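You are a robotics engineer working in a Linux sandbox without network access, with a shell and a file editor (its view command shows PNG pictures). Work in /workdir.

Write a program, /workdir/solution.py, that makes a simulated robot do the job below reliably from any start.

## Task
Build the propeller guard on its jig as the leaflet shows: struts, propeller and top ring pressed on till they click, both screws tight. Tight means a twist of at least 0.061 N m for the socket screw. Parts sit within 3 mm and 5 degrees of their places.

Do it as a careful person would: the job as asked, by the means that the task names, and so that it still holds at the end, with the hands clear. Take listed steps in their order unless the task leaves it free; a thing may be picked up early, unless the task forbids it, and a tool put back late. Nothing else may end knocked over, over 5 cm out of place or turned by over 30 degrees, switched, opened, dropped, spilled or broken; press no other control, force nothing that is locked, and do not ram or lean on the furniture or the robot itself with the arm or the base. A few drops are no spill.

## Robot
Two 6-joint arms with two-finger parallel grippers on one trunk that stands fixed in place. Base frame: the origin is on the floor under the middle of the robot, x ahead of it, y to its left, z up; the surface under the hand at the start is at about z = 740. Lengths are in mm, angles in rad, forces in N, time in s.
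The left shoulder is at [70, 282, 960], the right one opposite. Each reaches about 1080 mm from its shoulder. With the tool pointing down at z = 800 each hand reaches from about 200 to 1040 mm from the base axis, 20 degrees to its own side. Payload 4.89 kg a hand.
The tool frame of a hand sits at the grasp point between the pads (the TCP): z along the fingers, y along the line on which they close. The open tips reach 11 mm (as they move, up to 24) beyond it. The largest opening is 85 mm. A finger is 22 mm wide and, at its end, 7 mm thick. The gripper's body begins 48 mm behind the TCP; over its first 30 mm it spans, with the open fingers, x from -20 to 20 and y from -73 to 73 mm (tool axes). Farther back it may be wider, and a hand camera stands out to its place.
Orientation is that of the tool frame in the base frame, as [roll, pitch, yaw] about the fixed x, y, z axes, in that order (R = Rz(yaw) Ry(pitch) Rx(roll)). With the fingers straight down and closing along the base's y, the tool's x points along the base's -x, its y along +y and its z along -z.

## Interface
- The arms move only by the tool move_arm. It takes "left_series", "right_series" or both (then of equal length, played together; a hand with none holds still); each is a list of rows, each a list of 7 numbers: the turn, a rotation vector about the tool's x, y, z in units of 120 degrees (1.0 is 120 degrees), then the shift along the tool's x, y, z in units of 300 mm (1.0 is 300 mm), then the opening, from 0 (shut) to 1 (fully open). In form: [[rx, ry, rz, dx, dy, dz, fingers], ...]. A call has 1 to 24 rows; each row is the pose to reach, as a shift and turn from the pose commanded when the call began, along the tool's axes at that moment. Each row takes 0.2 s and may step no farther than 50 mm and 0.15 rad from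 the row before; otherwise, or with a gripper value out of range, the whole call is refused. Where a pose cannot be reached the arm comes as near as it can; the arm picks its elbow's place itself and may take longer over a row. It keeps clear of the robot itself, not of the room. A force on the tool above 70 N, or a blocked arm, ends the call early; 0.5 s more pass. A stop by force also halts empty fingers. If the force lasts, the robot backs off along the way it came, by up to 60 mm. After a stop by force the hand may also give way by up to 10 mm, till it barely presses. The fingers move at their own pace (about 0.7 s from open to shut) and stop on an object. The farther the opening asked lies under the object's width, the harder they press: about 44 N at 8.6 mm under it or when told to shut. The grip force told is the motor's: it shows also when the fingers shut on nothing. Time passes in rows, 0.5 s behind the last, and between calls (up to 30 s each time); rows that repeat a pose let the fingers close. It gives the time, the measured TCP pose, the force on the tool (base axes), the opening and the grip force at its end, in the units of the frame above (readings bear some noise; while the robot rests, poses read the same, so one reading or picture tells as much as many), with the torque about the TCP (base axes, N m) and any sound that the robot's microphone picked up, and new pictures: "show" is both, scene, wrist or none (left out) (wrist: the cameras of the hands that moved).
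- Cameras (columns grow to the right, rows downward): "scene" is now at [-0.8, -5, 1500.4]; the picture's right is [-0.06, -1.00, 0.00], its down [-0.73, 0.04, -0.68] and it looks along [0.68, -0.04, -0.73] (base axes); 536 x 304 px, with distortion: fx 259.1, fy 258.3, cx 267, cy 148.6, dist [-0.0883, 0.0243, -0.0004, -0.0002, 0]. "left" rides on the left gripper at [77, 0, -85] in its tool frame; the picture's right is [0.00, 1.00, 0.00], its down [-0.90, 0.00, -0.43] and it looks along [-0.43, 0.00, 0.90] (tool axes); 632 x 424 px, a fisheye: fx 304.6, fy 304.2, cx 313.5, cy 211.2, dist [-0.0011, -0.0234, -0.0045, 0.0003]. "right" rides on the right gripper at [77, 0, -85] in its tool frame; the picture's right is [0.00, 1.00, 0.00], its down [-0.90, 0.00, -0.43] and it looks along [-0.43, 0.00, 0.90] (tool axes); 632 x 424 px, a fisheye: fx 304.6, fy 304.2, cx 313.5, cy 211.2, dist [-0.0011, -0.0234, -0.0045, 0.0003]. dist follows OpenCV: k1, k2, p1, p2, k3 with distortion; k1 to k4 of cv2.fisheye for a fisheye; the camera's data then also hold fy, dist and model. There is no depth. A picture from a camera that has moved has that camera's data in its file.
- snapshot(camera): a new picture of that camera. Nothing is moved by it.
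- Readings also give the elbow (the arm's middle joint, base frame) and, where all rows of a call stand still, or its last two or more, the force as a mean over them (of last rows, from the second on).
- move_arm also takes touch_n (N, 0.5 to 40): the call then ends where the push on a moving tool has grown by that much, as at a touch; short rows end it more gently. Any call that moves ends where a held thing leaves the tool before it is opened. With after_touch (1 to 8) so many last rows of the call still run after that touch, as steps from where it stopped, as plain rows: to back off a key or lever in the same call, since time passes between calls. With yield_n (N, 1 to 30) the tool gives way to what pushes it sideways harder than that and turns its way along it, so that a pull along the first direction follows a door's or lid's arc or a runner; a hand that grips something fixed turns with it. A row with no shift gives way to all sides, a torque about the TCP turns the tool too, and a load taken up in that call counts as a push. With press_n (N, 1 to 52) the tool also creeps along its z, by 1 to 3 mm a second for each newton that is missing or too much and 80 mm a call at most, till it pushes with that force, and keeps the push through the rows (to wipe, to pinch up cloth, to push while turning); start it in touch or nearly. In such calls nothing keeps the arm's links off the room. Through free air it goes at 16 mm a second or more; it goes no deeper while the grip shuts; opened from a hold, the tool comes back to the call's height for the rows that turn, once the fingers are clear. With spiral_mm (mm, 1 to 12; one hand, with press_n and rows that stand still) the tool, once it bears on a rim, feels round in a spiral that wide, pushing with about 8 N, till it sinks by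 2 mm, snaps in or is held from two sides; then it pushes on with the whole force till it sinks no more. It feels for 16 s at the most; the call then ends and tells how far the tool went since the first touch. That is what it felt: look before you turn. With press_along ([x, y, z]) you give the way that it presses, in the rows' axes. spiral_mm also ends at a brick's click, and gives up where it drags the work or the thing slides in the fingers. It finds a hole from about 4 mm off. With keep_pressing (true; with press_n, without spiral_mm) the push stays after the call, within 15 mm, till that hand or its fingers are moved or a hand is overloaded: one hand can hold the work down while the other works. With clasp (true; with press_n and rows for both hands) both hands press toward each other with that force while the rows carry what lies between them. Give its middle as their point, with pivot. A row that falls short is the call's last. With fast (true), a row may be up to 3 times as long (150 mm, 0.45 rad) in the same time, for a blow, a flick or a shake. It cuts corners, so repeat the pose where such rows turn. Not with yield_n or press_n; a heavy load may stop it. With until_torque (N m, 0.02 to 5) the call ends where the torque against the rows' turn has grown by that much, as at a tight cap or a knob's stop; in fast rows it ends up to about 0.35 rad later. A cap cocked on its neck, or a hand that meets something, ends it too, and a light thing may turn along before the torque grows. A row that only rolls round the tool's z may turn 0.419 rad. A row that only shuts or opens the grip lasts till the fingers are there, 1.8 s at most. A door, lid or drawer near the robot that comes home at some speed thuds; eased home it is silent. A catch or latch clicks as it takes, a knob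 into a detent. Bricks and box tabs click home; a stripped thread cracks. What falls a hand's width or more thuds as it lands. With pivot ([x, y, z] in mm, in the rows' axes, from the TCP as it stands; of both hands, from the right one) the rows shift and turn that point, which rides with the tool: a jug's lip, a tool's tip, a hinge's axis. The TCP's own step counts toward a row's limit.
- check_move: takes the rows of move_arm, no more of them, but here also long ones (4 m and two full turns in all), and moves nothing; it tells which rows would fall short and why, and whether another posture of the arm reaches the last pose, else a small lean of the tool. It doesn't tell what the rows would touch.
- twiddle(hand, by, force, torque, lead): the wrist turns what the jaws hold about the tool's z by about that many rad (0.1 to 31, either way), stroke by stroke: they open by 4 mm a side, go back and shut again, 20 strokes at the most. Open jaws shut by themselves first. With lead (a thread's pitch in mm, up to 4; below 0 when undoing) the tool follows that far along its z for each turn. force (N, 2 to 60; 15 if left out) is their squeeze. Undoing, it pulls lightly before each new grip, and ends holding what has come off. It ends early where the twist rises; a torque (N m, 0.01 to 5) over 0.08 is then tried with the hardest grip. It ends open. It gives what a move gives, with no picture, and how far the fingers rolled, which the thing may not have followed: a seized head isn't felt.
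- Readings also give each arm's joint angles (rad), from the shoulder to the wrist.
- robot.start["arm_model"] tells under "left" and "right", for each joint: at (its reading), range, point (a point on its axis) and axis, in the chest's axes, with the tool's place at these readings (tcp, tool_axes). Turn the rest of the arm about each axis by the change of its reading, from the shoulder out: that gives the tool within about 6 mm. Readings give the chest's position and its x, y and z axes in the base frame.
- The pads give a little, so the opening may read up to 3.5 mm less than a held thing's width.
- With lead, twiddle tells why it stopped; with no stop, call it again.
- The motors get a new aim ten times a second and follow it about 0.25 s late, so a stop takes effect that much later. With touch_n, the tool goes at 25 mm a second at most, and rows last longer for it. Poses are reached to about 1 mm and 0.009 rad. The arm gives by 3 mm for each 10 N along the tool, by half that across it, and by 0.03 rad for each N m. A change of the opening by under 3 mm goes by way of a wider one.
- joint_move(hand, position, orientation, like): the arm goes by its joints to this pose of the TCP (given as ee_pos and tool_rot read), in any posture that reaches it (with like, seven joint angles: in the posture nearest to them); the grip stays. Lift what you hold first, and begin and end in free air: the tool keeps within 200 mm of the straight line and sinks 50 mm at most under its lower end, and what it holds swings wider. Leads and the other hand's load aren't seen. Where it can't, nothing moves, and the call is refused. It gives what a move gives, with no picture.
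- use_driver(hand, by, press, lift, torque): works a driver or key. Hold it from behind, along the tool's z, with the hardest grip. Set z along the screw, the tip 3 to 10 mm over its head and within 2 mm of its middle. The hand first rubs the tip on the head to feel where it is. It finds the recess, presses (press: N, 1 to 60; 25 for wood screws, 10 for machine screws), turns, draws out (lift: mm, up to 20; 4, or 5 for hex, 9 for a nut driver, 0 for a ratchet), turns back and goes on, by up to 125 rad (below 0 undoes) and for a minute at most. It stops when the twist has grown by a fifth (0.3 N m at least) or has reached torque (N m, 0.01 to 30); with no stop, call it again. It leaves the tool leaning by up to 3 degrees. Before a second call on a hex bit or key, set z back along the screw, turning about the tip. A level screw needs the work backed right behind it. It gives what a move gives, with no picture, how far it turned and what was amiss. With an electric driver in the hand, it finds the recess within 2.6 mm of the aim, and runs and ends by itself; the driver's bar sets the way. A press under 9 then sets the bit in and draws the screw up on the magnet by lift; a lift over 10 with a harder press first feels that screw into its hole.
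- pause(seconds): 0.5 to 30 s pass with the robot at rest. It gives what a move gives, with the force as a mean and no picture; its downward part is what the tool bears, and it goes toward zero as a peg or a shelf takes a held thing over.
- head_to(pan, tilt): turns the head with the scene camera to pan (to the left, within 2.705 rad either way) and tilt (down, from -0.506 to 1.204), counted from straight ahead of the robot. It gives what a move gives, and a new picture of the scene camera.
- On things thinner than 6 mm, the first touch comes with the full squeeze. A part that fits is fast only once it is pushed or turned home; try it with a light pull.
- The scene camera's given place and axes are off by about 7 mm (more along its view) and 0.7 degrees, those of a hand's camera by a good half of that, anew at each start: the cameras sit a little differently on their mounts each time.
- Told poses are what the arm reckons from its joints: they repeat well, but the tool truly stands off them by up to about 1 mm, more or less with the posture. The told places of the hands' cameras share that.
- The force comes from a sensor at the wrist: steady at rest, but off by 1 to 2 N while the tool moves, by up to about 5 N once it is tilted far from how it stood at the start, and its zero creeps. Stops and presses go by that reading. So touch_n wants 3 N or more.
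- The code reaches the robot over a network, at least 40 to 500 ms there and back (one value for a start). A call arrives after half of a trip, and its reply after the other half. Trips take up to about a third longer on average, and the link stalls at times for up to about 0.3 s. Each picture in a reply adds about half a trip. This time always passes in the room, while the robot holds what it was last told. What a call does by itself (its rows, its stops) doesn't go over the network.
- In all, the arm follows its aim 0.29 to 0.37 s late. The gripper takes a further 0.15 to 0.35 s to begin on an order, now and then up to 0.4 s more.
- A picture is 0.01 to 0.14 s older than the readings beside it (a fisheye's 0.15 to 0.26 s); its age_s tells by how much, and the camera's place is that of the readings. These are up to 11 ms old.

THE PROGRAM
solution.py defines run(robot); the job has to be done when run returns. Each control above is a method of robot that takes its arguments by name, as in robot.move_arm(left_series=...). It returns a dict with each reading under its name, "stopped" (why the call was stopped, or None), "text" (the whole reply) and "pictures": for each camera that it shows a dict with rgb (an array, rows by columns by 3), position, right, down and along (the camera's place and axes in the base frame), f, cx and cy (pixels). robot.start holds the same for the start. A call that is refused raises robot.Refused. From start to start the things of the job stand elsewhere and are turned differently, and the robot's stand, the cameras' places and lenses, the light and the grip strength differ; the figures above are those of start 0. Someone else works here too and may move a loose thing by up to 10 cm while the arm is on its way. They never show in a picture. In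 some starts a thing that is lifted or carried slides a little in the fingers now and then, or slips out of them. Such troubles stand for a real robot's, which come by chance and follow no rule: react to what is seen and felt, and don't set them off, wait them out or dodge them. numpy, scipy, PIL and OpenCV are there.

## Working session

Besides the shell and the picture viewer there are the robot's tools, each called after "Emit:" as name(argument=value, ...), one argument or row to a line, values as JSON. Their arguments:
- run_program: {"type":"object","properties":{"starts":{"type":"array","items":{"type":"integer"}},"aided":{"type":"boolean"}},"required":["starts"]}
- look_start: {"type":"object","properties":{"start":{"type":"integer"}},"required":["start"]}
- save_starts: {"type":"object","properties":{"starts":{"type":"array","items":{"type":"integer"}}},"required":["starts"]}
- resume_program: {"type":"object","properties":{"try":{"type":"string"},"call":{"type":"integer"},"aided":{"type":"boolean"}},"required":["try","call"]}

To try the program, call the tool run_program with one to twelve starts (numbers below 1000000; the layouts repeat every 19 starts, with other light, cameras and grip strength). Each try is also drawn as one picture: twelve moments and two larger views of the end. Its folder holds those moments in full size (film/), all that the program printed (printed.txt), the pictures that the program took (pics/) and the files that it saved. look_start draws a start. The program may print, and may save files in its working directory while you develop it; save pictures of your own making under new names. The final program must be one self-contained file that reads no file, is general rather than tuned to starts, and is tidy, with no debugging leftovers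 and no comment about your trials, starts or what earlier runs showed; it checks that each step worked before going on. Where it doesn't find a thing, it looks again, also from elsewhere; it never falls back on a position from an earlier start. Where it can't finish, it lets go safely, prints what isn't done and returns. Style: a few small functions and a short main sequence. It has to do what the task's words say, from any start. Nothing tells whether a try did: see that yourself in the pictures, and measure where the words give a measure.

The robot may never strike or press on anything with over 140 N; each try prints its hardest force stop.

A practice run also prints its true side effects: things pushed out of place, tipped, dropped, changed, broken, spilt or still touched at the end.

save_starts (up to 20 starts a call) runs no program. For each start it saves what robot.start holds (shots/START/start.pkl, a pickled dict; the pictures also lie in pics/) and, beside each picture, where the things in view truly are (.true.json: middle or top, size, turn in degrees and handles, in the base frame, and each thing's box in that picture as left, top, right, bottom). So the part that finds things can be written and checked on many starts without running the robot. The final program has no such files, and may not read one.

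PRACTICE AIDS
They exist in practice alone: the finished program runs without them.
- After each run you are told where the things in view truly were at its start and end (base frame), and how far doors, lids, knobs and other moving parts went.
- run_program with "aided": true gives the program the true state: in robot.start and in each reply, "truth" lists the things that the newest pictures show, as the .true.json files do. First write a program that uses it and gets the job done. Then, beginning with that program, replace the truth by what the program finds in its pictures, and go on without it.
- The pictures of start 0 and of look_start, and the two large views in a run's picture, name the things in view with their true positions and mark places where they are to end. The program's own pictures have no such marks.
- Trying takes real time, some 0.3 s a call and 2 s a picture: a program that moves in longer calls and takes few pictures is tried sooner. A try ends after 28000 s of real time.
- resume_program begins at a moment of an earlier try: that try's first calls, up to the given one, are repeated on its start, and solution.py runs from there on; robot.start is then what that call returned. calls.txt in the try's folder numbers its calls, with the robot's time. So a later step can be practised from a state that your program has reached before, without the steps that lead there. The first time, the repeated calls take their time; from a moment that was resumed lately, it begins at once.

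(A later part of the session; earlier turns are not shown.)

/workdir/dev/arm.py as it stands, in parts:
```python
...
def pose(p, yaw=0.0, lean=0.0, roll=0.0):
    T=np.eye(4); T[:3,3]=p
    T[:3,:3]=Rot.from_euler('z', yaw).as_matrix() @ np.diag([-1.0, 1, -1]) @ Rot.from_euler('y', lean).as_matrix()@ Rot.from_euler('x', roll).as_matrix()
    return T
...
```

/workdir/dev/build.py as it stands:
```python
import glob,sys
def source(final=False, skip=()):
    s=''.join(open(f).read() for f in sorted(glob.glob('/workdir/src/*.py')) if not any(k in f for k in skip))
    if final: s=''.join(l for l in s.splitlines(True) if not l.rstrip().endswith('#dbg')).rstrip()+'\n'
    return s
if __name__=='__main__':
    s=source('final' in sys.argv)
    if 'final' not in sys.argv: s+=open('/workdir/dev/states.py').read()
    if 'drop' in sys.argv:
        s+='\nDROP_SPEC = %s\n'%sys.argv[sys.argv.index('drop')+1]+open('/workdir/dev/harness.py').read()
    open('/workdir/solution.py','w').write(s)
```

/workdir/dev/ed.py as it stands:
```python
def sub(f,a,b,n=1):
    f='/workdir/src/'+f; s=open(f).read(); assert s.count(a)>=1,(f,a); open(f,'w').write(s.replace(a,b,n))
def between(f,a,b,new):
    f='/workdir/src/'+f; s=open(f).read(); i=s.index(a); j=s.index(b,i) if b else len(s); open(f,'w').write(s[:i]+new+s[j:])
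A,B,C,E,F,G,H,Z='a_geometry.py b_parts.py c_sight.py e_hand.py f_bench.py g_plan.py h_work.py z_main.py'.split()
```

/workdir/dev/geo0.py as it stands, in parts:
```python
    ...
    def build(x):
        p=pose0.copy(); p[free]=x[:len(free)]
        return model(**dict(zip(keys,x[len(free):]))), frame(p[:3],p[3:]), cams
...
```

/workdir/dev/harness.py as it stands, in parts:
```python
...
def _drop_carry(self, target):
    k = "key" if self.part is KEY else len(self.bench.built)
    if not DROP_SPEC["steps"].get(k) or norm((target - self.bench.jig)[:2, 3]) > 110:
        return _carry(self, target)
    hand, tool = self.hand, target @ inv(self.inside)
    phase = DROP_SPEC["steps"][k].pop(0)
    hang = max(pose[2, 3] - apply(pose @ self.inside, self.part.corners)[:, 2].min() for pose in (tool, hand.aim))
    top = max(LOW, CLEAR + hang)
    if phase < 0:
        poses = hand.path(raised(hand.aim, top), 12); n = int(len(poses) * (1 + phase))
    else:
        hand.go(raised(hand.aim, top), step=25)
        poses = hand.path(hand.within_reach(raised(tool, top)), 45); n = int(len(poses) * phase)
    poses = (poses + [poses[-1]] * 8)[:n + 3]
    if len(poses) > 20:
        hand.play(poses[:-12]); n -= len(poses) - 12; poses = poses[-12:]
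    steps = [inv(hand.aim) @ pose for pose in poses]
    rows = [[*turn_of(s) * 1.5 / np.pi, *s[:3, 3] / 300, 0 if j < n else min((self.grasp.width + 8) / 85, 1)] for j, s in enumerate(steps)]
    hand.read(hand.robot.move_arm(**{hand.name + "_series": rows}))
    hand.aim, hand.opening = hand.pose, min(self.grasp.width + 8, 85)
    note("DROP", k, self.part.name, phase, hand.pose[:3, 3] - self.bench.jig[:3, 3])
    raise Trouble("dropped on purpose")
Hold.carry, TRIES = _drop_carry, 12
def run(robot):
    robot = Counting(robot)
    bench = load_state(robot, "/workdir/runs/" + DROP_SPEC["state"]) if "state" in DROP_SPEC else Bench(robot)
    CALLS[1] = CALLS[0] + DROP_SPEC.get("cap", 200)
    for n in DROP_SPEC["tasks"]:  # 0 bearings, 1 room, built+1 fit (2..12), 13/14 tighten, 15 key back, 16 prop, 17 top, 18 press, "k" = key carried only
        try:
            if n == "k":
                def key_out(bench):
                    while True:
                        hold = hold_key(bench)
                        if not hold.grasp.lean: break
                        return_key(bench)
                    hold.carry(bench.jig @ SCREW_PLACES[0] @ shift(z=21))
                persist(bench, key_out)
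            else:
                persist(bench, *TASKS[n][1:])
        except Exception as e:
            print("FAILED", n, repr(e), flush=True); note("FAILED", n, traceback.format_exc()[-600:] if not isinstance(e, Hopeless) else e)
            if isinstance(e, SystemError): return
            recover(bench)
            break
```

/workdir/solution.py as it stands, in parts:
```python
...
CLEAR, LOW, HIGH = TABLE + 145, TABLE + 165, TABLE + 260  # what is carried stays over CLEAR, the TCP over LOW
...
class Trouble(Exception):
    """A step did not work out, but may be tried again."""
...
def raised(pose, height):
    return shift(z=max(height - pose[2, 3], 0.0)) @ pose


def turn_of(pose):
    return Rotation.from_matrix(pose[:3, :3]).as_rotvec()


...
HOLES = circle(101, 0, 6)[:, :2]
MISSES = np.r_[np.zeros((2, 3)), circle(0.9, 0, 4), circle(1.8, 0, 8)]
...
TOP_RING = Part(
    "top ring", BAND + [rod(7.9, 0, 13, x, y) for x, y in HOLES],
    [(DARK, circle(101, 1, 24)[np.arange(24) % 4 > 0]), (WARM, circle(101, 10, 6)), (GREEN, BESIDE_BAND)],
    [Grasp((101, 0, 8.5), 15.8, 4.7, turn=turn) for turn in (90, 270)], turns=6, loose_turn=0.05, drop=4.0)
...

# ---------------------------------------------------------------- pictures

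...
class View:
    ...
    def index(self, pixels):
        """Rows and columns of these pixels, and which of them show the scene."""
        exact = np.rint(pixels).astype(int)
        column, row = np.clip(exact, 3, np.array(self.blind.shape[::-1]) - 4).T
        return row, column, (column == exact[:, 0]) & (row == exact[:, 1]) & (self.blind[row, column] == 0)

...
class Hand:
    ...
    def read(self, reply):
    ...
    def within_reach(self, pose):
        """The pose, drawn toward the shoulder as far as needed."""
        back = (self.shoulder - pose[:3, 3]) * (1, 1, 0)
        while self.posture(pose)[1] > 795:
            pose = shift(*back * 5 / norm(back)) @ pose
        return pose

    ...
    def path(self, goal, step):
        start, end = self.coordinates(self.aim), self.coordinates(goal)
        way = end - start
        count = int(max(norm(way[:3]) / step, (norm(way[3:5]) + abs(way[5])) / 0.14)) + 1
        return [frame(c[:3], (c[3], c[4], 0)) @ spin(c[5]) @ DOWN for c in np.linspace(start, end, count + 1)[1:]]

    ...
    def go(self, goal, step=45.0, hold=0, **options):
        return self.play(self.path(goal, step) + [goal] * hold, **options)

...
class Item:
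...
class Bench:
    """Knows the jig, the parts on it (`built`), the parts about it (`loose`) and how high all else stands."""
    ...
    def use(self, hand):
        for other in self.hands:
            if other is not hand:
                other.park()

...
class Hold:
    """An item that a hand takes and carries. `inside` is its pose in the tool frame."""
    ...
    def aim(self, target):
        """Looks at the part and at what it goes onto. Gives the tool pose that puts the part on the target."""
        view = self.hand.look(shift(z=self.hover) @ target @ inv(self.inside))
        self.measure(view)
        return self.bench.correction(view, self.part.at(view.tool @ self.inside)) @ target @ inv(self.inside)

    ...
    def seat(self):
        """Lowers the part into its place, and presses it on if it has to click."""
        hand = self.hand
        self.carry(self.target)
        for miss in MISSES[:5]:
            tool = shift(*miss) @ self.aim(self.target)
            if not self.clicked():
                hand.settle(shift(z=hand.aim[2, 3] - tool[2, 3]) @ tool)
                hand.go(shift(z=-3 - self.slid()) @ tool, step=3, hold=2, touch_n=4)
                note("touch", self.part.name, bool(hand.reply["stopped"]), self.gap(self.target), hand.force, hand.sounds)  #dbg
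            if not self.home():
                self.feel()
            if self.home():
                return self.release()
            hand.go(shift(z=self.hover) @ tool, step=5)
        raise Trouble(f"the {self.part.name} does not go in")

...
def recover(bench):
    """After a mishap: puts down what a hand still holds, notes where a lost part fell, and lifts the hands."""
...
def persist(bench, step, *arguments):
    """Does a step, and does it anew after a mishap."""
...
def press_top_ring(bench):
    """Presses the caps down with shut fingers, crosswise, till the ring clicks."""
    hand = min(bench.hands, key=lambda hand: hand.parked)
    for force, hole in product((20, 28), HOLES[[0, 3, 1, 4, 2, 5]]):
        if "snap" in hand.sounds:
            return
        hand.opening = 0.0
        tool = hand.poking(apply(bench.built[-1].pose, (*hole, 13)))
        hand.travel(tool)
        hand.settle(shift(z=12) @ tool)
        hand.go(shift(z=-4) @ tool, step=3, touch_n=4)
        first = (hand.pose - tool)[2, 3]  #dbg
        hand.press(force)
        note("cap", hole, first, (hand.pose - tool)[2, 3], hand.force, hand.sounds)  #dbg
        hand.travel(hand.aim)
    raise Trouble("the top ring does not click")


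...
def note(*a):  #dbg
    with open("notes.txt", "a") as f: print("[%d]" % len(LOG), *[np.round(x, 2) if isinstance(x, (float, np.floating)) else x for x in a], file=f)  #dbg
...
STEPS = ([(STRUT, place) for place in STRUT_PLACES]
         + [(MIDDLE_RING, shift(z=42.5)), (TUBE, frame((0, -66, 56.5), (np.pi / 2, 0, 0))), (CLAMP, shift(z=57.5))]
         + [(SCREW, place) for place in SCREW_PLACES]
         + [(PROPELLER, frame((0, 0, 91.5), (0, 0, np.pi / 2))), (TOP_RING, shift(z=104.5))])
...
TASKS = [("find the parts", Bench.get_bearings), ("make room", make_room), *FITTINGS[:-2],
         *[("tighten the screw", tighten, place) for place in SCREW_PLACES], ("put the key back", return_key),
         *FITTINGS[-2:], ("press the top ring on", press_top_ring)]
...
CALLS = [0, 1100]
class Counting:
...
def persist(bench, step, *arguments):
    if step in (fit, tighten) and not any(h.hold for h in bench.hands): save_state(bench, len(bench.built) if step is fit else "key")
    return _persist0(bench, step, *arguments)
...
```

Emit:
run_program(
  starts=[64,70,71,72,73,75],
  aided=true,
)

```text
start 64: the program ran to its end; ended at 1245 s after 489 calls; force stops 0; side effects: none; picture: runs/041_start64/film.png
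truly, at the start (base frame, mm): spoked middle ring middle [643.0, 155.0, 751.0], turned -97.0 degrees; carbon arm tube middle [451.0, 74.0, 750.0], turned 87.0 degrees; motor clamp middle [503.0, -319.0, 761.0], turned -17.0 degrees; guard strut middle [493.0, 308.0, 802.0], turned -90.0 degrees; guard strut middle [493.0, 262.0, 802.0], turned -90.0 degrees; guard strut middle [493.0, 217.0, 802.0], turned -90.0 degrees; guard strut middle [493.0, 172.0, 802.0], turned -90.0 degrees; guard strut middle [493.0, 127.0, 802.0], turned -90.0 degrees; guard strut middle [493.0, 82.0, 802.0], turned -90.0 degrees; socket screw middle [731.0, -277.0, 750.0], turned 18.0 degrees; white propeller middle [606.0, -383.0, 751.0], turned 109.0 degrees; top guard ring middle [676.0, -438.0, 747.0], turned -85.0 degrees; red hex key middle [785.0, -272.0, 797.0], turned -90.0 degrees; lower guard ring middle [663.0, -100.0, 754.0], turned -90.0 degrees
truly, at the end (base frame, mm): spoked middle ring middle [663.0, -100.0, 802.0], turned -90.0 degrees; carbon arm tube middle [663.0, -166.0, 805.0], turned -90.0 degrees; motor clamp middle [663.0, -100.0, 827.0], turned 90.0 degrees; guard strut middle [613.0, -12.0, 807.0], turned -113.0 degrees; guard strut middle [714.0, -12.0, 807.0], turned -113.0 degrees; guard strut middle [562.0, -100.0, 807.0], turned -125.0 degrees; guard strut middle [764.0, -100.0, 807.0], turned -119.0 degrees; guard strut middle [613.0, -187.0, 807.0], turned -125.0 degrees; guard strut middle [714.0, -187.0, 807.0], turned -124.0 degrees; socket screw middle [634.0, -100.0, 812.0], turned 52.0 degrees; socket screw middle [692.0, -100.0, 812.0], turned 6.0 degrees; white propeller middle [663.0, -100.0, 848.0], turned 90.0 degrees; top guard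 ring middle [663.0, -100.0, 859.0], turned -30.0 degrees

start 70: the program ran to its end; ended at 1608 s after 608 calls; force stops 0; side effects: none; picture: runs/041_start70/film.png
truly, at the start (base frame, mm): spoked middle ring middle [743.0, 304.0, 751.0], turned 89.0 degrees; carbon arm tube middle [520.0, -73.0, 750.0], turned -89.0 degrees; motor clamp middle [480.0, -256.0, 761.0], turned -17.0 degrees; guard strut middle [493.0, 358.0, 802.0], turned -90.0 degrees; guard strut middle [493.0, 312.0, 802.0], turned -90.0 degrees; guard strut middle [493.0, 267.0, 802.0], turned -90.0 degrees; guard strut middle [493.0, 222.0, 802.0], turned -90.0 degrees; guard strut middle [493.0, 177.0, 802.0], turned -90.0 degrees; guard strut middle [493.0, 132.0, 802.0], turned -90.0 degrees; socket screw middle [829.0, 103.0, 750.0], turned 164.0 degrees; socket screw middle [743.0, 90.0, 750.0], turned -112.0 degrees; white propeller middle [575.0, -511.0, 748.0], turned 24.0 degrees; top guard ring middle [699.0, -417.0, 747.0], turned 96.0 degrees; lower guard ring middle [663.0, -50.0, 754.0], turned -90.0 degrees; red hex key middle [785.0, -222.0, 797.0], turned -90.0 degrees
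truly, at the end (base frame, mm): spoked middle ring middle [663.0, -50.0, 802.0], turned -90.0 degrees; carbon arm tube middle [663.0, -116.0, 805.0], turned -90.0 degrees; motor clamp middle [663.0, -50.0, 827.0], turned 90.0 degrees; guard strut middle [613.0, 37.0, 807.0], turned -136.0 degrees; guard strut middle [714.0, 37.0, 807.0], turned -119.0 degrees; guard strut middle [562.0, -50.0, 807.0], turned -122.0 degrees; guard strut middle [764.0, -50.0, 807.0], turned -123.0 degrees; guard strut middle [613.0, -138.0, 807.0], turned -120.0 degrees; guard strut middle [714.0, -138.0, 807.0], turned -137.0 degrees; socket screw middle [634.0, -50.0, 812.0], turned 126.0 degrees; socket screw middle [692.0, -50.0, 812.0], turned -163.0 degrees; white propeller middle [663.0, -50.0, 848.0], turned 90.0 degrees; top guard ring middle [663.0, -50.0, 859.0], turned 150.0 degrees

start 71: the program ran to its end; ended at 1584 s after 615 calls; force stops 0; side effects: none; picture: runs/041_start71/film.png
truly, at the start (base frame, mm): spoked middle ring middle [809.0, 385.0, 751.0], turned -74.0 degrees; carbon arm tube middle [587.0, 20.0, 760.0], turned -90.0 degrees; motor clamp middle [595.0, -151.0, 761.0], turned -98.0 degrees; guard strut middle [593.0, 408.0, 802.0], turned -90.0 degrees; guard strut middle [593.0, 362.0, 802.0], turned -90.0 degrees; guard strut middle [593.0, 317.0, 802.0], turned -90.0 degrees; guard strut middle [593.0, 272.0, 802.0], turned -90.0 degrees; guard strut middle [593.0, 227.0, 802.0], turned -90.0 degrees; guard strut middle [593.0, 182.0, 802.0], turned -90.0 degrees; socket screw middle [810.0, 226.0, 750.0], turned 73.0 degrees; socket screw middle [913.0, -64.0, 750.0], turned 37.0 degrees; white propeller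 middle [743.0, -259.0, 749.0], turned 27.0 degrees; top guard ring middle [735.0, -329.0, 747.0], turned -103.0 degrees; red hex key middle [885.0, -172.0, 797.0], turned -90.0 degrees; lower guard ring middle [763.0, 0.0, 754.0], turned -90.0 degrees
truly, at the end (base frame, mm): spoked middle ring middle [763.0, 1.0, 802.0], turned -90.0 degrees; carbon arm tube middle [763.0, -65.0, 805.0], turned -90.0 degrees; motor clamp middle [763.0, 1.0, 827.0], turned -90.0 degrees; guard strut middle [713.0, 88.0, 807.0], turned -125.0 degrees; guard strut middle [814.0, 88.0, 807.0], turned -116.0 degrees; guard strut middle [662.0, 0.0, 807.0], turned -115.0 degrees; guard strut middle [864.0, 0.0, 807.0], turned -114.0 degrees; guard strut middle [713.0, -87.0, 807.0], turned -116.0 degrees; guard strut middle [814.0, -87.0, 807.0], turned -120.0 degrees; socket screw middle [734.0, 1.0, 812.0], turned 36.0 degrees; socket screw middle [792.0, 1.0, 812.0], turned 25.0 degrees; white propeller middle [763.0, 1.0, 848.0], turned 90.0 degrees; top guard ring middle [763.0, 0.0, 859.0], turned -90.0 degrees
Trying again: stopped in row 1 (right hand): the held thing left the tool; the commanded pose is now the measured one

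start 72: the program ran to its end; ended at 1359 s after 514 calls; force stops 0; side effects: none; picture: runs/041_start72/film.png
truly, at the start (base frame, mm): spoked middle ring middle [661.0, 158.0, 751.0], turned 92.0 degrees; carbon arm tube middle [460.0, -89.0, 750.0], turned -90.0 degrees; motor clamp middle [475.0, -363.0, 761.0], turned -178.0 degrees; guard strut middle [493.0, 258.0, 802.0], turned -90.0 degrees; guard strut middle [493.0, 212.0, 802.0], turned -90.0 degrees; guard strut middle [493.0, 167.0, 802.0], turned -90.0 degrees; guard strut middle [493.0, 122.0, 802.0], turned -90.0 degrees; guard strut middle [493.0, 77.0, 802.0], turned -90.0 degrees; guard strut middle [493.0, 32.0, 802.0], turned -90.0 degrees; socket screw middle [539.0, -5.0, 750.0], turned -175.0 degrees; socket screw middle [732.0, -6.0, 750.0], turned 76.0 degrees; white propeller middle [602.0, -411.0, 748.0], turned 47.0 degrees; top guard ring middle [714.0, -505.0, 747.0], turned 0.0 degrees; red hex key middle [785.0, -322.0, 797.0], turned -90.0 degrees; lower guard ring middle [663.0, -150.0, 754.0], turned -90.0 degrees; leaflet middle [979.0, -163.0, 873.0], turned -101.0 degrees
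truly, at the end (base frame, mm): spoked middle ring middle [663.0, -149.0, 802.0], turned -90.0 degrees; carbon arm tube middle [664.0, -215.0, 805.0], turned -90.0 degrees; motor clamp middle [663.0, -149.0, 827.0], turned -90.0 degrees; guard strut middle [613.0, -62.0, 807.0], turned -113.0 degrees; guard strut middle [714.0, -62.0, 807.0], turned -120.0 degrees; guard strut middle [562.0, -150.0, 807.0], turned -115.0 degrees; guard strut middle [764.0, -150.0, 807.0], turned -115.0 degrees; guard strut middle [613.0, -237.0, 807.0], turned -125.0 degrees; guard strut middle [714.0, -237.0, 807.0], turned -116.0 degrees; socket screw middle [634.0, -149.0, 812.0], turned 150.0 degrees; socket screw middle [692.0, -149.0, 812.0], turned 23.0 degrees; white propeller middle [663.0, -149.0, 848.0], turned 90.0 degrees; top guard ring middle [663.0, -150.0, 859.0], turned 30.0 degrees

start 73: the program ran to its end; ended at 1740 s after 596 calls; force stops 0; side effects: none; picture: runs/041_start73/film.png
truly, at the start (base frame, mm): spoked middle ring middle [775.0, 234.0, 751.0], turned 121.0 degrees; carbon arm tube middle [533.0, -142.0, 750.0], turned -88.0 degrees; motor clamp middle [572.0, -587.0, 761.0], turned -16.0 degrees; guard strut middle [593.0, 258.0, 802.0], turned -90.0 degrees; guard strut middle [593.0, 212.0, 802.0], turned -90.0 degrees; guard strut middle [593.0, 167.0, 802.0], turned -90.0 degrees; guard strut middle [593.0, 122.0, 802.0], turned -90.0 degrees; guard strut middle [593.0, 77.0, 802.0], turned -90.0 degrees; guard strut middle [593.0, 32.0, 802.0], turned -90.0 degrees; socket screw middle [719.0, 43.0, 750.0], turned 61.0 degrees; white propeller middle [740.0, -328.0, 754.0], turned -164.0 degrees;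 top guard ring middle [746.0, -396.0, 747.0], turned -87.0 degrees; lower guard ring middle [763.0, -150.0, 754.0], turned -90.0 degrees; red hex key middle [885.0, -322.0, 797.0], turned -90.0 degrees
truly, at the end (base frame, mm): spoked middle ring middle [764.0, -149.0, 802.0], turned -90.0 degrees; carbon arm tube middle [763.0, -215.0, 805.0], turned -90.0 degrees; motor clamp middle [763.0, -150.0, 827.0], turned 90.0 degrees; guard strut middle [713.0, -62.0, 807.0], turned -117.0 degrees; guard strut middle [814.0, -62.0, 807.0], turned -111.0 degrees; guard strut middle [662.0, -150.0, 807.0], turned -116.0 degrees; guard strut middle [864.0, -150.0, 807.0], turned -124.0 degrees; guard strut middle [713.0, -237.0, 807.0], turned -116.0 degrees; guard strut middle [814.0, -237.0, 807.0], turned -124.0 degrees; socket screw middle [793.0, -149.0, 812.0], turned 81.0 degrees; socket screw middle [735.0, -149.0, 812.0], turned 22.0 degrees; white propeller middle [763.0, -150.0, 848.0], turned -90.0 degrees; top guard ring middle [763.0, -150.0, 859.0], turned -90.0 degrees
Trying again: the motor clamp does not sit right

start 75: the program ran to its end; ended at 1662 s after 630 calls; force stops 0; side effects: none; picture: runs/041_start75/film.png
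truly, at the start (base frame, mm): spoked middle ring middle [779.0, 255.0, 751.0], turned -92.0 degrees; carbon arm tube middle [549.0, 23.0, 750.0], turned 75.0 degrees; motor clamp middle [674.0, -214.0, 761.0], turned -132.0 degrees; guard strut middle [593.0, 358.0, 802.0], turned -90.0 degrees; guard strut middle [593.0, 312.0, 802.0], turned -90.0 degrees; guard strut middle [593.0, 267.0, 802.0], turned -90.0 degrees; guard strut middle [593.0, 222.0, 802.0], turned -90.0 degrees; guard strut middle [593.0, 177.0, 802.0], turned -90.0 degrees; guard strut middle [593.0, 132.0, 802.0], turned -90.0 degrees; socket screw middle [915.0, -137.0, 750.0], turned 160.0 degrees; white propeller middle [775.0, -446.0, 748.0], turned -53.0 degrees; top guard ring middle [773.0, -411.0, 747.0], turned 1.0 degrees; lower guard ring middle [763.0, -50.0, 754.0], turned -90.0 degrees; red hex key middle [885.0, -222.0, 797.0], turned -90.0 degrees
truly, at the end (base frame, mm): spoked middle ring middle [764.0, -51.0, 802.0], turned -90.0 degrees; carbon arm tube middle [764.0, -117.0, 805.0], turned -90.0 degrees; motor clamp middle [763.0, -51.0, 827.0], turned -90.0 degrees; guard strut middle [713.0, 37.0, 807.0], turned -115.0 degrees; guard strut middle [662.0, -50.0, 807.0], turned -110.0 degrees; guard strut middle [864.0, -50.0, 807.0], turned -105.0 degrees; guard strut middle [713.0, -138.0, 807.0], turned -122.0 degrees; guard strut middle [814.0, -138.0, 807.0], turned -124.0 degrees; socket screw middle [793.0, -51.0, 812.0], turned -2.0 degrees; socket screw middle [735.0, -51.0, 812.0], turned -82.0 degrees; white propeller middle [763.0, -51.0, 848.0], turned -90.0 degrees; top guard ring middle [763.0, -50.0, 859.0], turned 30.0 degrees
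Trying again: stopped in row 5 (right hand): the held thing left the tool; the commanded pose is now the measured one
```

```bash
cd /workdir/runs; for s in 64 70 71 72 73 75; do echo == $s; grep -E "confirm|TROUBLE|cap |gauge|inspect failed|rake|aside|OFF" 041_start$s/notes.txt | cut -c1-130; echo strokes $(grep -c "stroke touch" 041_start$s/notes.txt); done
```

```text
== 64
[85] gauge [-0.26 -0.45 95.29] [-0.02 -0.17 43.94] 0.86
[91]    confirm 4.03 0.16 -6.22
[97]    confirm 5.21 0.06 -6.24
[97]    confirm 5.34 0.2 -6.44
strokes 12
== 70
[58] plan tube left 4.9 (0, 0, 50) -90 10.14 aside
[88] gauge [ 0.21 -0.27 94.78] [ 0.18 -0.1  43.43] 0.78
[94]    confirm 4.93 0.14 -5.65
[104] gauge [-0.9  -0.28 94.62] [-0.39 -0.1  43.27] 0.81
[108]    confirm 4.13 0.14 -5.49
[121] cap [101.   0.] -0.3 -0.8 [-3.4  0.6 20. ] 
[121] cap [-101.    0.] -0.5 -1.0 [-3.2 -2.8 20.1] 
[121] cap [50.5  87.47] -0.5 -1.1 [-3.3 -1.9 19.3] 
[121] cap [-50.5  -87.47] -0.1 -1.0 [-4.9 -3.2 20.8] 
[121] cap [-50.5   87.47] -0.4 -1.1 [-0.7 -2.5 20.6] 
[121] cap [ 50.5  -87.47] -0.4 -0.9 [-4.2 -2.1 20.1] 
[121] cap [101.   0.] -0.6 -1.0 [-6.  -2.7 29.1] 
[121] cap [-101.    0.] -0.3 -1.1 [-5.3 -4.  26.9] 
[121] cap [50.5  87.47] -0.3 -1.2 [-5.7 -3.  28.1] heard: snap
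strokes 12
== 71
[89] gauge [-0.21 -0.36 95.14] [ 0.01 -0.15 43.79] 0.77
[95]    confirm 3.77 0.15 -6.41
[105] gauge [ 0.47  0.17 94.96] [ 0.35  0.19 43.61] 0.89
[109]    confirm 4.66 0.14 -6.62
[117] TROUBLE stopped in row 1 (right hand): the held thing left the tool; the commanded pose is now the measured one
[123] plan propeller right 12.52 (0, 0, 11) 0.0 0.0 aside
strokes 12
== 72
[58] plan tube right 4.13 (0, 0, -60) 90 1.44 aside
[88] gauge [-0.16  0.83 95.02] [ 0.02  0.43 43.67] 0.73
[94]    confirm 4.72 0.14 -6.2
[101]    confirm 4.61 0.18 -5.22
strokes 13
== 73
[28] plan propeller right 0.01 (0, 0, 7) 0.0 0.0 aside
[75] TROUBLE the motor clamp does not sit right
[79] plan motor clamp right 0.54 (0, 0, 23) 0 10.25 aside
[108] gauge [-0.33  0.55 94.77] [-0.09  0.32 43.42] 0.87
[115]    confirm 1.58 0.16 -6.15
[121]    confirm 3.67 0.18 -6.26
strokes 13
== 75
[28] plan screw right 2.2 (0, 0, 18.5) -42 41.98 aside
[71] TROUBLE stopped in row 5 (right hand): the held thing left the tool; the commanded pose is now the measured one
[100] gauge [-0.02 -0.52 94.56] [ 0.02 -0.33 43.21] 0.8
[112] gauge [-0.73 -0.53 94.81] [-0.37 -0.33 43.46] 0.85
[114]    confirm 4.2 0.14 -6.07
[121]    confirm 0.21 0.09 -4.87
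[121]    confirm 0.38 0.24 -5.17
[134] cap [101.   0.] 0.1 -0.3 [-3.7 -2.  21.9] 
[134] cap [-101.    0.] 0.2 -0.3 [-4.2 -0.4 20.6] 
[134] cap [50.5  87.47] 0.0 -0.5 [-4.6 -2.1 21.6] 
[134] cap [-50.5  -87.47] 0.2 -0.3 [-2.5  0.  20.5] 
[134] cap [-50.5   87.47] 0.2 -0.3 [-4.2 -1.  20.2] 
[134] cap [ 50.5  -87.47] 0.4 -0.2 [-2.3 -0.6 19.9] heard: snap
strokes 13
```

```bash
cd /workdir/runs; grep -B9 -A22 "clamp does not" 041_start73/notes.txt | cut -c1-150; grep "stroke touch" 041_start75/notes.txt | cut -c1-120
```

```text
[69]    spot motor clamp [ 571.94 -587.21  761.29] 0.03 0.58 2
[69] plan motor clamp right 0.2 (0, 0, 23) 0 0.03 0.0
[70] take motor clamp [ 572.7 -588.7  761.1] 0.35 [ 0.8  -1.46 -0.17]
[70] grip motor clamp 34.8 [0.4 0.3 2.4] [-0.06 -0.22  0.04]
[71] held motor clamp [ 763.1 -150.4  840.1] 0.66 0.32 0.73 [0.37 0.35 5.78] [-0.15  0.82 14.45]
[71] anchor middle ring [ 763.6 -150.9  798.8] 0.92 [ 0.15 -0.47  0.25] [0.14 0.04 3.72]
[71] touch motor clamp True 0.7 [ 0.4 -1.1  0.8] 
[73] shows motor clamp [ 760.  -153.7  833.7] 0.74 [-1.66 -2.89  6.52] [ 18.5  -85.28 -15.67]
[75] shows motor clamp [ 760.9 -154.1  832.5] 0.57 [-1.22 -3.72  5.26] [ -2.57 -62.09 -21.23]
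[75] TROUBLE the motor clamp does not sit right
[79]    spot motor clamp [ 759.76 -155.71  833.65] 10.25 0.32 4
[79] plan motor clamp right 0.54 (0, 0, 23) 0 10.25 aside
[80] take motor clamp [ 759.7 -156.2  833.9] 0.89 [-0.03 -0.44  0.23]
[80] grip motor clamp 34.8 [-0.1  0.2  0.7] [ 0.35 -0.26 -0.18]
[82]    spot motor clamp [ 733.89 -390.71  761.36] 0.16 0.52 2
[84] shows tube [ 763.3 -216.9  806.1] 0.67 [-0.06 -0.42  1.1 ] [ 3.71 -6.31 -0.28]
[86]    spot motor clamp [ 733.74 -390.95  761.26] 0.17 0.48 2
[86] plan motor clamp right 0.06 (0, 0, 23) 0 0.17 0.0
[87] take motor clamp [ 733.8 -391.   761.3] 0.83 [ 0.06 -0.03  0.08]
[87] grip motor clamp 34.8 [ 0.9 -0.9  0.3] [-0.13  0.12 -0.23]
[88] held motor clamp [ 763.6 -150.2  845.8] 0.74 0.74 0.66 [ 0.31 -0.03  0.14] [-0.02  0.16 -1.4 ]
[88] anchor middle ring [ 763.6 -150.8  798.8] 0.88 [ 0.18 -0.31  0.28] [ 0.27 -0.36  3.21]
[88] touch motor clamp True -0.06 [ 0.7 -0.7  0.3] 
[90] shows motor clamp [ 763.6 -151.2  827.4] 0.72 [ 0.46 -0.75  0.19] [ -1.45 -12.84  -4.64]
[90] STATE 10 359
[92]    spot screw [827.23  31.11 750.47] 0.04 0.72 2
[92] plan screw right 4.9 (0, 0, 18.5) 0 0.04 0.0
[93] take screw [826.6  31.  750.5] 0.65 [-0.59 -0.13  0.02]
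[93] grip screw 7.9 [ 0.6 -1.   0.7] [-0.58 -0.67  0.34]
[94] anchor middle ring [ 763.6 -150.6  798.7] 0.84 [ 0.16 -0.12  0.17] [0.08 0.01 3.99]
[94] touch screw True 11.81 [ 0.7 -0.5  0.9] 
[95] stopped: stopped in row 8 (right hand): it sank and bears again, or is held from two sides; the commanded pose is now the measured one
[101]   stroke touch 1.15 end 3.26 twist 0.01 F [-2.3 -0.1  4.4] q6 2.62 slid -0.64 
[102]   stroke touch 1.73 end 4.03 twist 0.02 F [-0.4 -0.8  4.9] q6 2.62 slid -0.67 
[103]   stroke touch 2.41 end 4.51 twist 0.0 F [-0.3  0.5  3.2] q6 2.62 slid -0.68 
[104]   stroke touch 2.13 end 4.73 twist 0.0 F [0.6 1.  5.5] q6 2.62 slid 10.43 
[113]   stroke touch 4.09 end 5.69 twist 0.02 F [0.5 0.6 3.2] q6 2.62 slid -0.1 
[114]   stroke touch 3.77 end 6.07 twist 0.14 F [-1.  -0.2  4.5] q6 1.57 slid -0.13 
[115]   stroke touch 0.84 end 3.43 twist -0.02 F [-0.3  1.1  4. ] q6 2.62 slid -0.16 
[116]   stroke touch 0.25 end 4.06 twist 0.01 F [-1.3 -1.7  4.3] q6 2.62 slid 7.56 
[117]   stroke touch 2.14 end 4.44 twist 0.03 F [ 0.1 -0.5  3.3] q6 2.62 slid 7.55 
[118]   stroke touch 2.66 end 5.16 twist 0.02 F [-1.4 -0.4  4.6] q6 2.62 slid 7.56 
[119]   stroke touch 2.68 end 5.48 twist 0.01 F [-1.8  0.1  5.7] q6 2.62 slid 7.48 
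[120]   stroke touch 2.85 end 5.95 twist 0.11 F [0.8 1.  3.9] q6 2.62 slid 7.45 
[121]   stroke touch 4.27 end 5.17 twist 0.24 F [-0.1 -0.6  4.2] q6 -2.25 slid 7.37 
```

```bash
cd /workdir; for d in runs/040_* runs/041_*; do echo $d $(grep -E "touch top ring" $d/notes.txt | cut -c1-90) caps $(grep -c "cap " $d/notes.txt); done; grep -E "top ring" runs/041_start70/notes.txt runs/041_start64/notes.txt | cut -c1-170
```

```text
runs/040_start57 caps 0
runs/040_start60 caps 0
runs/040_start66 [131] touch top ring True -0.07 [-0.7 -0.5 -0.3] caps 2
runs/040_start67 [109] touch top ring True -0.34 [0.8 0. 2.3] heard: snap caps 0
runs/040_start68 [117] touch top ring True 7.03 [-0.1 1.4 -0.4] [119] touch top ring True 7.09 [-1.1 1. 0. ] [121] touch top ring True 7.19 [-1.1 0.8 0.5] [123] touch top ring True 0.47 [-0.7 0.7 2. ] heard: snap caps 0
runs/040_start69 caps 0
runs/041_start64 [108] touch top ring True 0.56 [0.7 1.1 1.4] heard: snap caps 0
runs/041_start70 [119] touch top ring True 1.51 [ 0.8 -0.8 -0.5] caps 9
runs/041_start71 [132] touch top ring True 7.56 [-1.3 -2.1 -0.2] [134] touch top ring True 6.71 [-0.5 -2.2 -0.7] [136] touch top ring True 7.54 [-0.5 -2.4 0. ] [138] touch top ring True 7.42 [-0.3 -3. 0.6] [140] touch top ring True 0.2 [ 1.1 -3.3 0.3] heard: snap caps 0
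runs/041_start72 [112] touch top ring True 0.03 [-0.9 -1.8 0.3] heard: snap caps 0
runs/041_start73 [132] touch top ring True 0.08 [-1. -1. 1.2] heard: snap caps 0
runs/041_start75 [132] touch top ring True -1.22 [-0.1 0.7 1.5] caps 6
runs/041_start70/notes.txt:[117]    spot top ring [ 699.43 -417.29  746.96] 0.27 0.86 2
runs/041_start70/notes.txt:[117] plan top ring right 5.07 (101, 0, 8.5) 0.0 0.27 0.0
runs/041_start70/notes.txt:[118] take top ring [ 699.5 -417.1  747.3] 0.9 [0.06 0.23 0.36]
runs/041_start70/notes.txt:[118] grip top ring 15.9 [ 0.  -1.2 -0.2] [-0.23  0.08 -0.34]
runs/041_start70/notes.txt:[119] held top ring [662.8 -49.9 880.6] 0.74 0.74 0.75 [0.07 0.16 0.86] [ 2.92 -0.56 -1.6 ]
runs/041_start70/notes.txt:[119] touch top ring True 1.51 [ 0.8 -0.8 -0.5] 
runs/041_start70/notes.txt:[121] shows top ring [662.9 -50.3 861.2] 0.84 [-0.14 -0.06  1.72] [-2.32 -1.23 -4.92]
runs/041_start64/notes.txt:[106]    spot top ring [ 675.82 -437.23  746.84] 0.15 0.85 2
runs/041_start64/notes.txt:[106] plan top ring right 5.07 (101, 0, 8.5) 0.0 0.15 0.0
runs/041_start64/notes.txt:[107] take top ring [ 675.4 -436.8  746.6] 0.94 [-0.41  0.48 -0.25]
runs/041_start64/notes.txt:[107] grip top ring 15.5 [1.1 0.8 0.1] [-0.11 -0.08  0.05]
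runs/041_start64/notes.txt:[108] held top ring [661.7 -99.7 880.6] 0.79 0.79 0.79 [ 0.17  0.36 -0.47] [-3.57 -0.05 -4.61]
runs/041_start64/notes.txt:[108] touch top ring True 0.56 [0.7 1.1 1.4] heard: snap
```

```bash
cd /workdir/dev; cat > /tmp/x.py <<'E'
from ed import *
sub(H,"        for miss in MISSES[:5]:","        for miss in MISSES if self.part is TOP_RING else MISSES[:6]:")
sub(H,"product((20, 28), HOLES","product((20, 28, 36), HOLES")
E
python - < /tmp/x.py
cat > harness2.py <<'E'
# practice harness: whole builds with parts dropped on purpose, chosen by a seed from the start
exec(open("/workdir/dev/harness.py").read().split("def run(robot)")[0])
_gauge = Hold.gauge
def _drop_gauge(self):
    if not DROP_SPEC["steps"].get("gauge"): return _gauge(self)
    hand, phase = self.hand, DROP_SPEC["steps"]["gauge"].pop(0)
    if hand.aim[2, 3] < LOW - 1: hand.go(raised(hand.aim, LOW), step=25)
    poses = hand.path(hand.within_reach(raised(hand.aim, HIGH)), 45); n = int(len(poses) * phase)
    poses = (poses + [poses[-1]] * 8)[:n + 3]
    steps = [inv(hand.aim) @ pose for pose in poses]
    rows = [[*turn_of(s) * 1.5 / np.pi, *s[:3, 3] / 300, 0 if j < n else (self.grasp.width + 8) / 85] for j, s in enumerate(steps)]
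    hand.read(hand.robot.move_arm(**{hand.name + "_series": rows}))
    hand.aim, hand.opening = hand.pose, min(self.grasp.width + 8, 85)
    note("DROP key", phase, hand.pose[:3, 3] - self.bench.jig[:3, 3])
    raise Trouble("dropped on purpose")
Hold.gauge = _drop_gauge
def run(robot):
    rng = np.random.default_rng(int(robot.start["pictures"]["scene"]["rgb"].astype(np.int64).sum()) + DROP_SPEC.get("seed", 0))
    ph = lambda: [round(float(rng.uniform(*DROP_SPEC.get("phase", (0.0, 1.2)))), 2)]
    P = DROP_SPEC["p"]; steps = {}
    for name, k in (("strut", int(rng.integers(1, 7))), ("mid", 7), ("tube", 8), ("clamp", 9), ("screw", int(rng.integers(10, 12))), ("key", "gauge"), ("prop", 12), ("top", 13)):
        if rng.random() < P.get(name, 0): steps[k] = ph()
    DROP_SPEC["steps"] = steps; note("SPEC", steps); print(steps)
    robot = Counting(robot); CALLS[1] = DROP_SPEC.get("cap", 900); bench = Bench(robot)
    for n in [*range(13), *(["k", 15] if "gauge" in steps else []), 16, 17, 18]:
        if n in (16, 17) and not any(steps.get(k) for k in (12, 13)): break
        try:
            persist(bench, *((hold_key,) if n == "k" else TASKS[n][1:]))
        except Exception as e:
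            print("FAILED", n, repr(e), flush=True); note("FAILED", n, traceback.format_exc()[-600:] if not isinstance(e, Hopeless) else e)
            if isinstance(e, SystemError): return
            recover(bench); bench.loose = [i for i in bench.loose if not i.lost]
            if n in (11, 12, 16):
                part, place = STEPS[len(bench.built) - 1]; bench.built.append(Item(part, bench.jig @ place))
            elif n not in ("k", 15): break
    bench.use(None)
E
cat > /tmp/x.py <<'E'
s=open('/workdir/dev/build.py').read()
s=s.replace("    open('/workdir/solution.py'","    if 'drops' in sys.argv:\n        s+='\\nDROP_SPEC = %s\\n'%sys.argv[sys.argv.index('drops')+1]+open('/workdir/dev/harness2.py').read()\n    open('/workdir/solution.py'")
open('/workdir/dev/build.py','w').write(s)
E
python - < /tmp/x.py; python build.py final; cp ../solution.py fallback_041.py; python build.py drops '{"p":{"strut":0.3,"mid":0.5,"tube":0.7,"clamp":0.8,"screw":0.7,"key":0.8,"prop":0.8,"top":0.6},"cap":850}'; cd /tmp; python -c "
import sys; sys.path.insert(0,'/workdir'); import solution"; grep -h "left the tool" -B4 /workdir/runs/0[34]*/notes.txt | grep -E "grip |TROUBLE" | cut -c1-110
```

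```text
[117] grip propeller 19.9 [ 0.8 -2.  -0.5] [ 0.02  0.18 -0.26]
[117] TROUBLE stopped in row 1 (right hand): the held thing left the tool; the commanded pose is now the measu
[71] grip motor clamp 34.9 [ 0.5  0.1 -0.3] [-0.05 -0.51 -0.07]
[71] TROUBLE stopped in row 5 (right hand): the held thing left the tool; the commanded pose is now the measur
```

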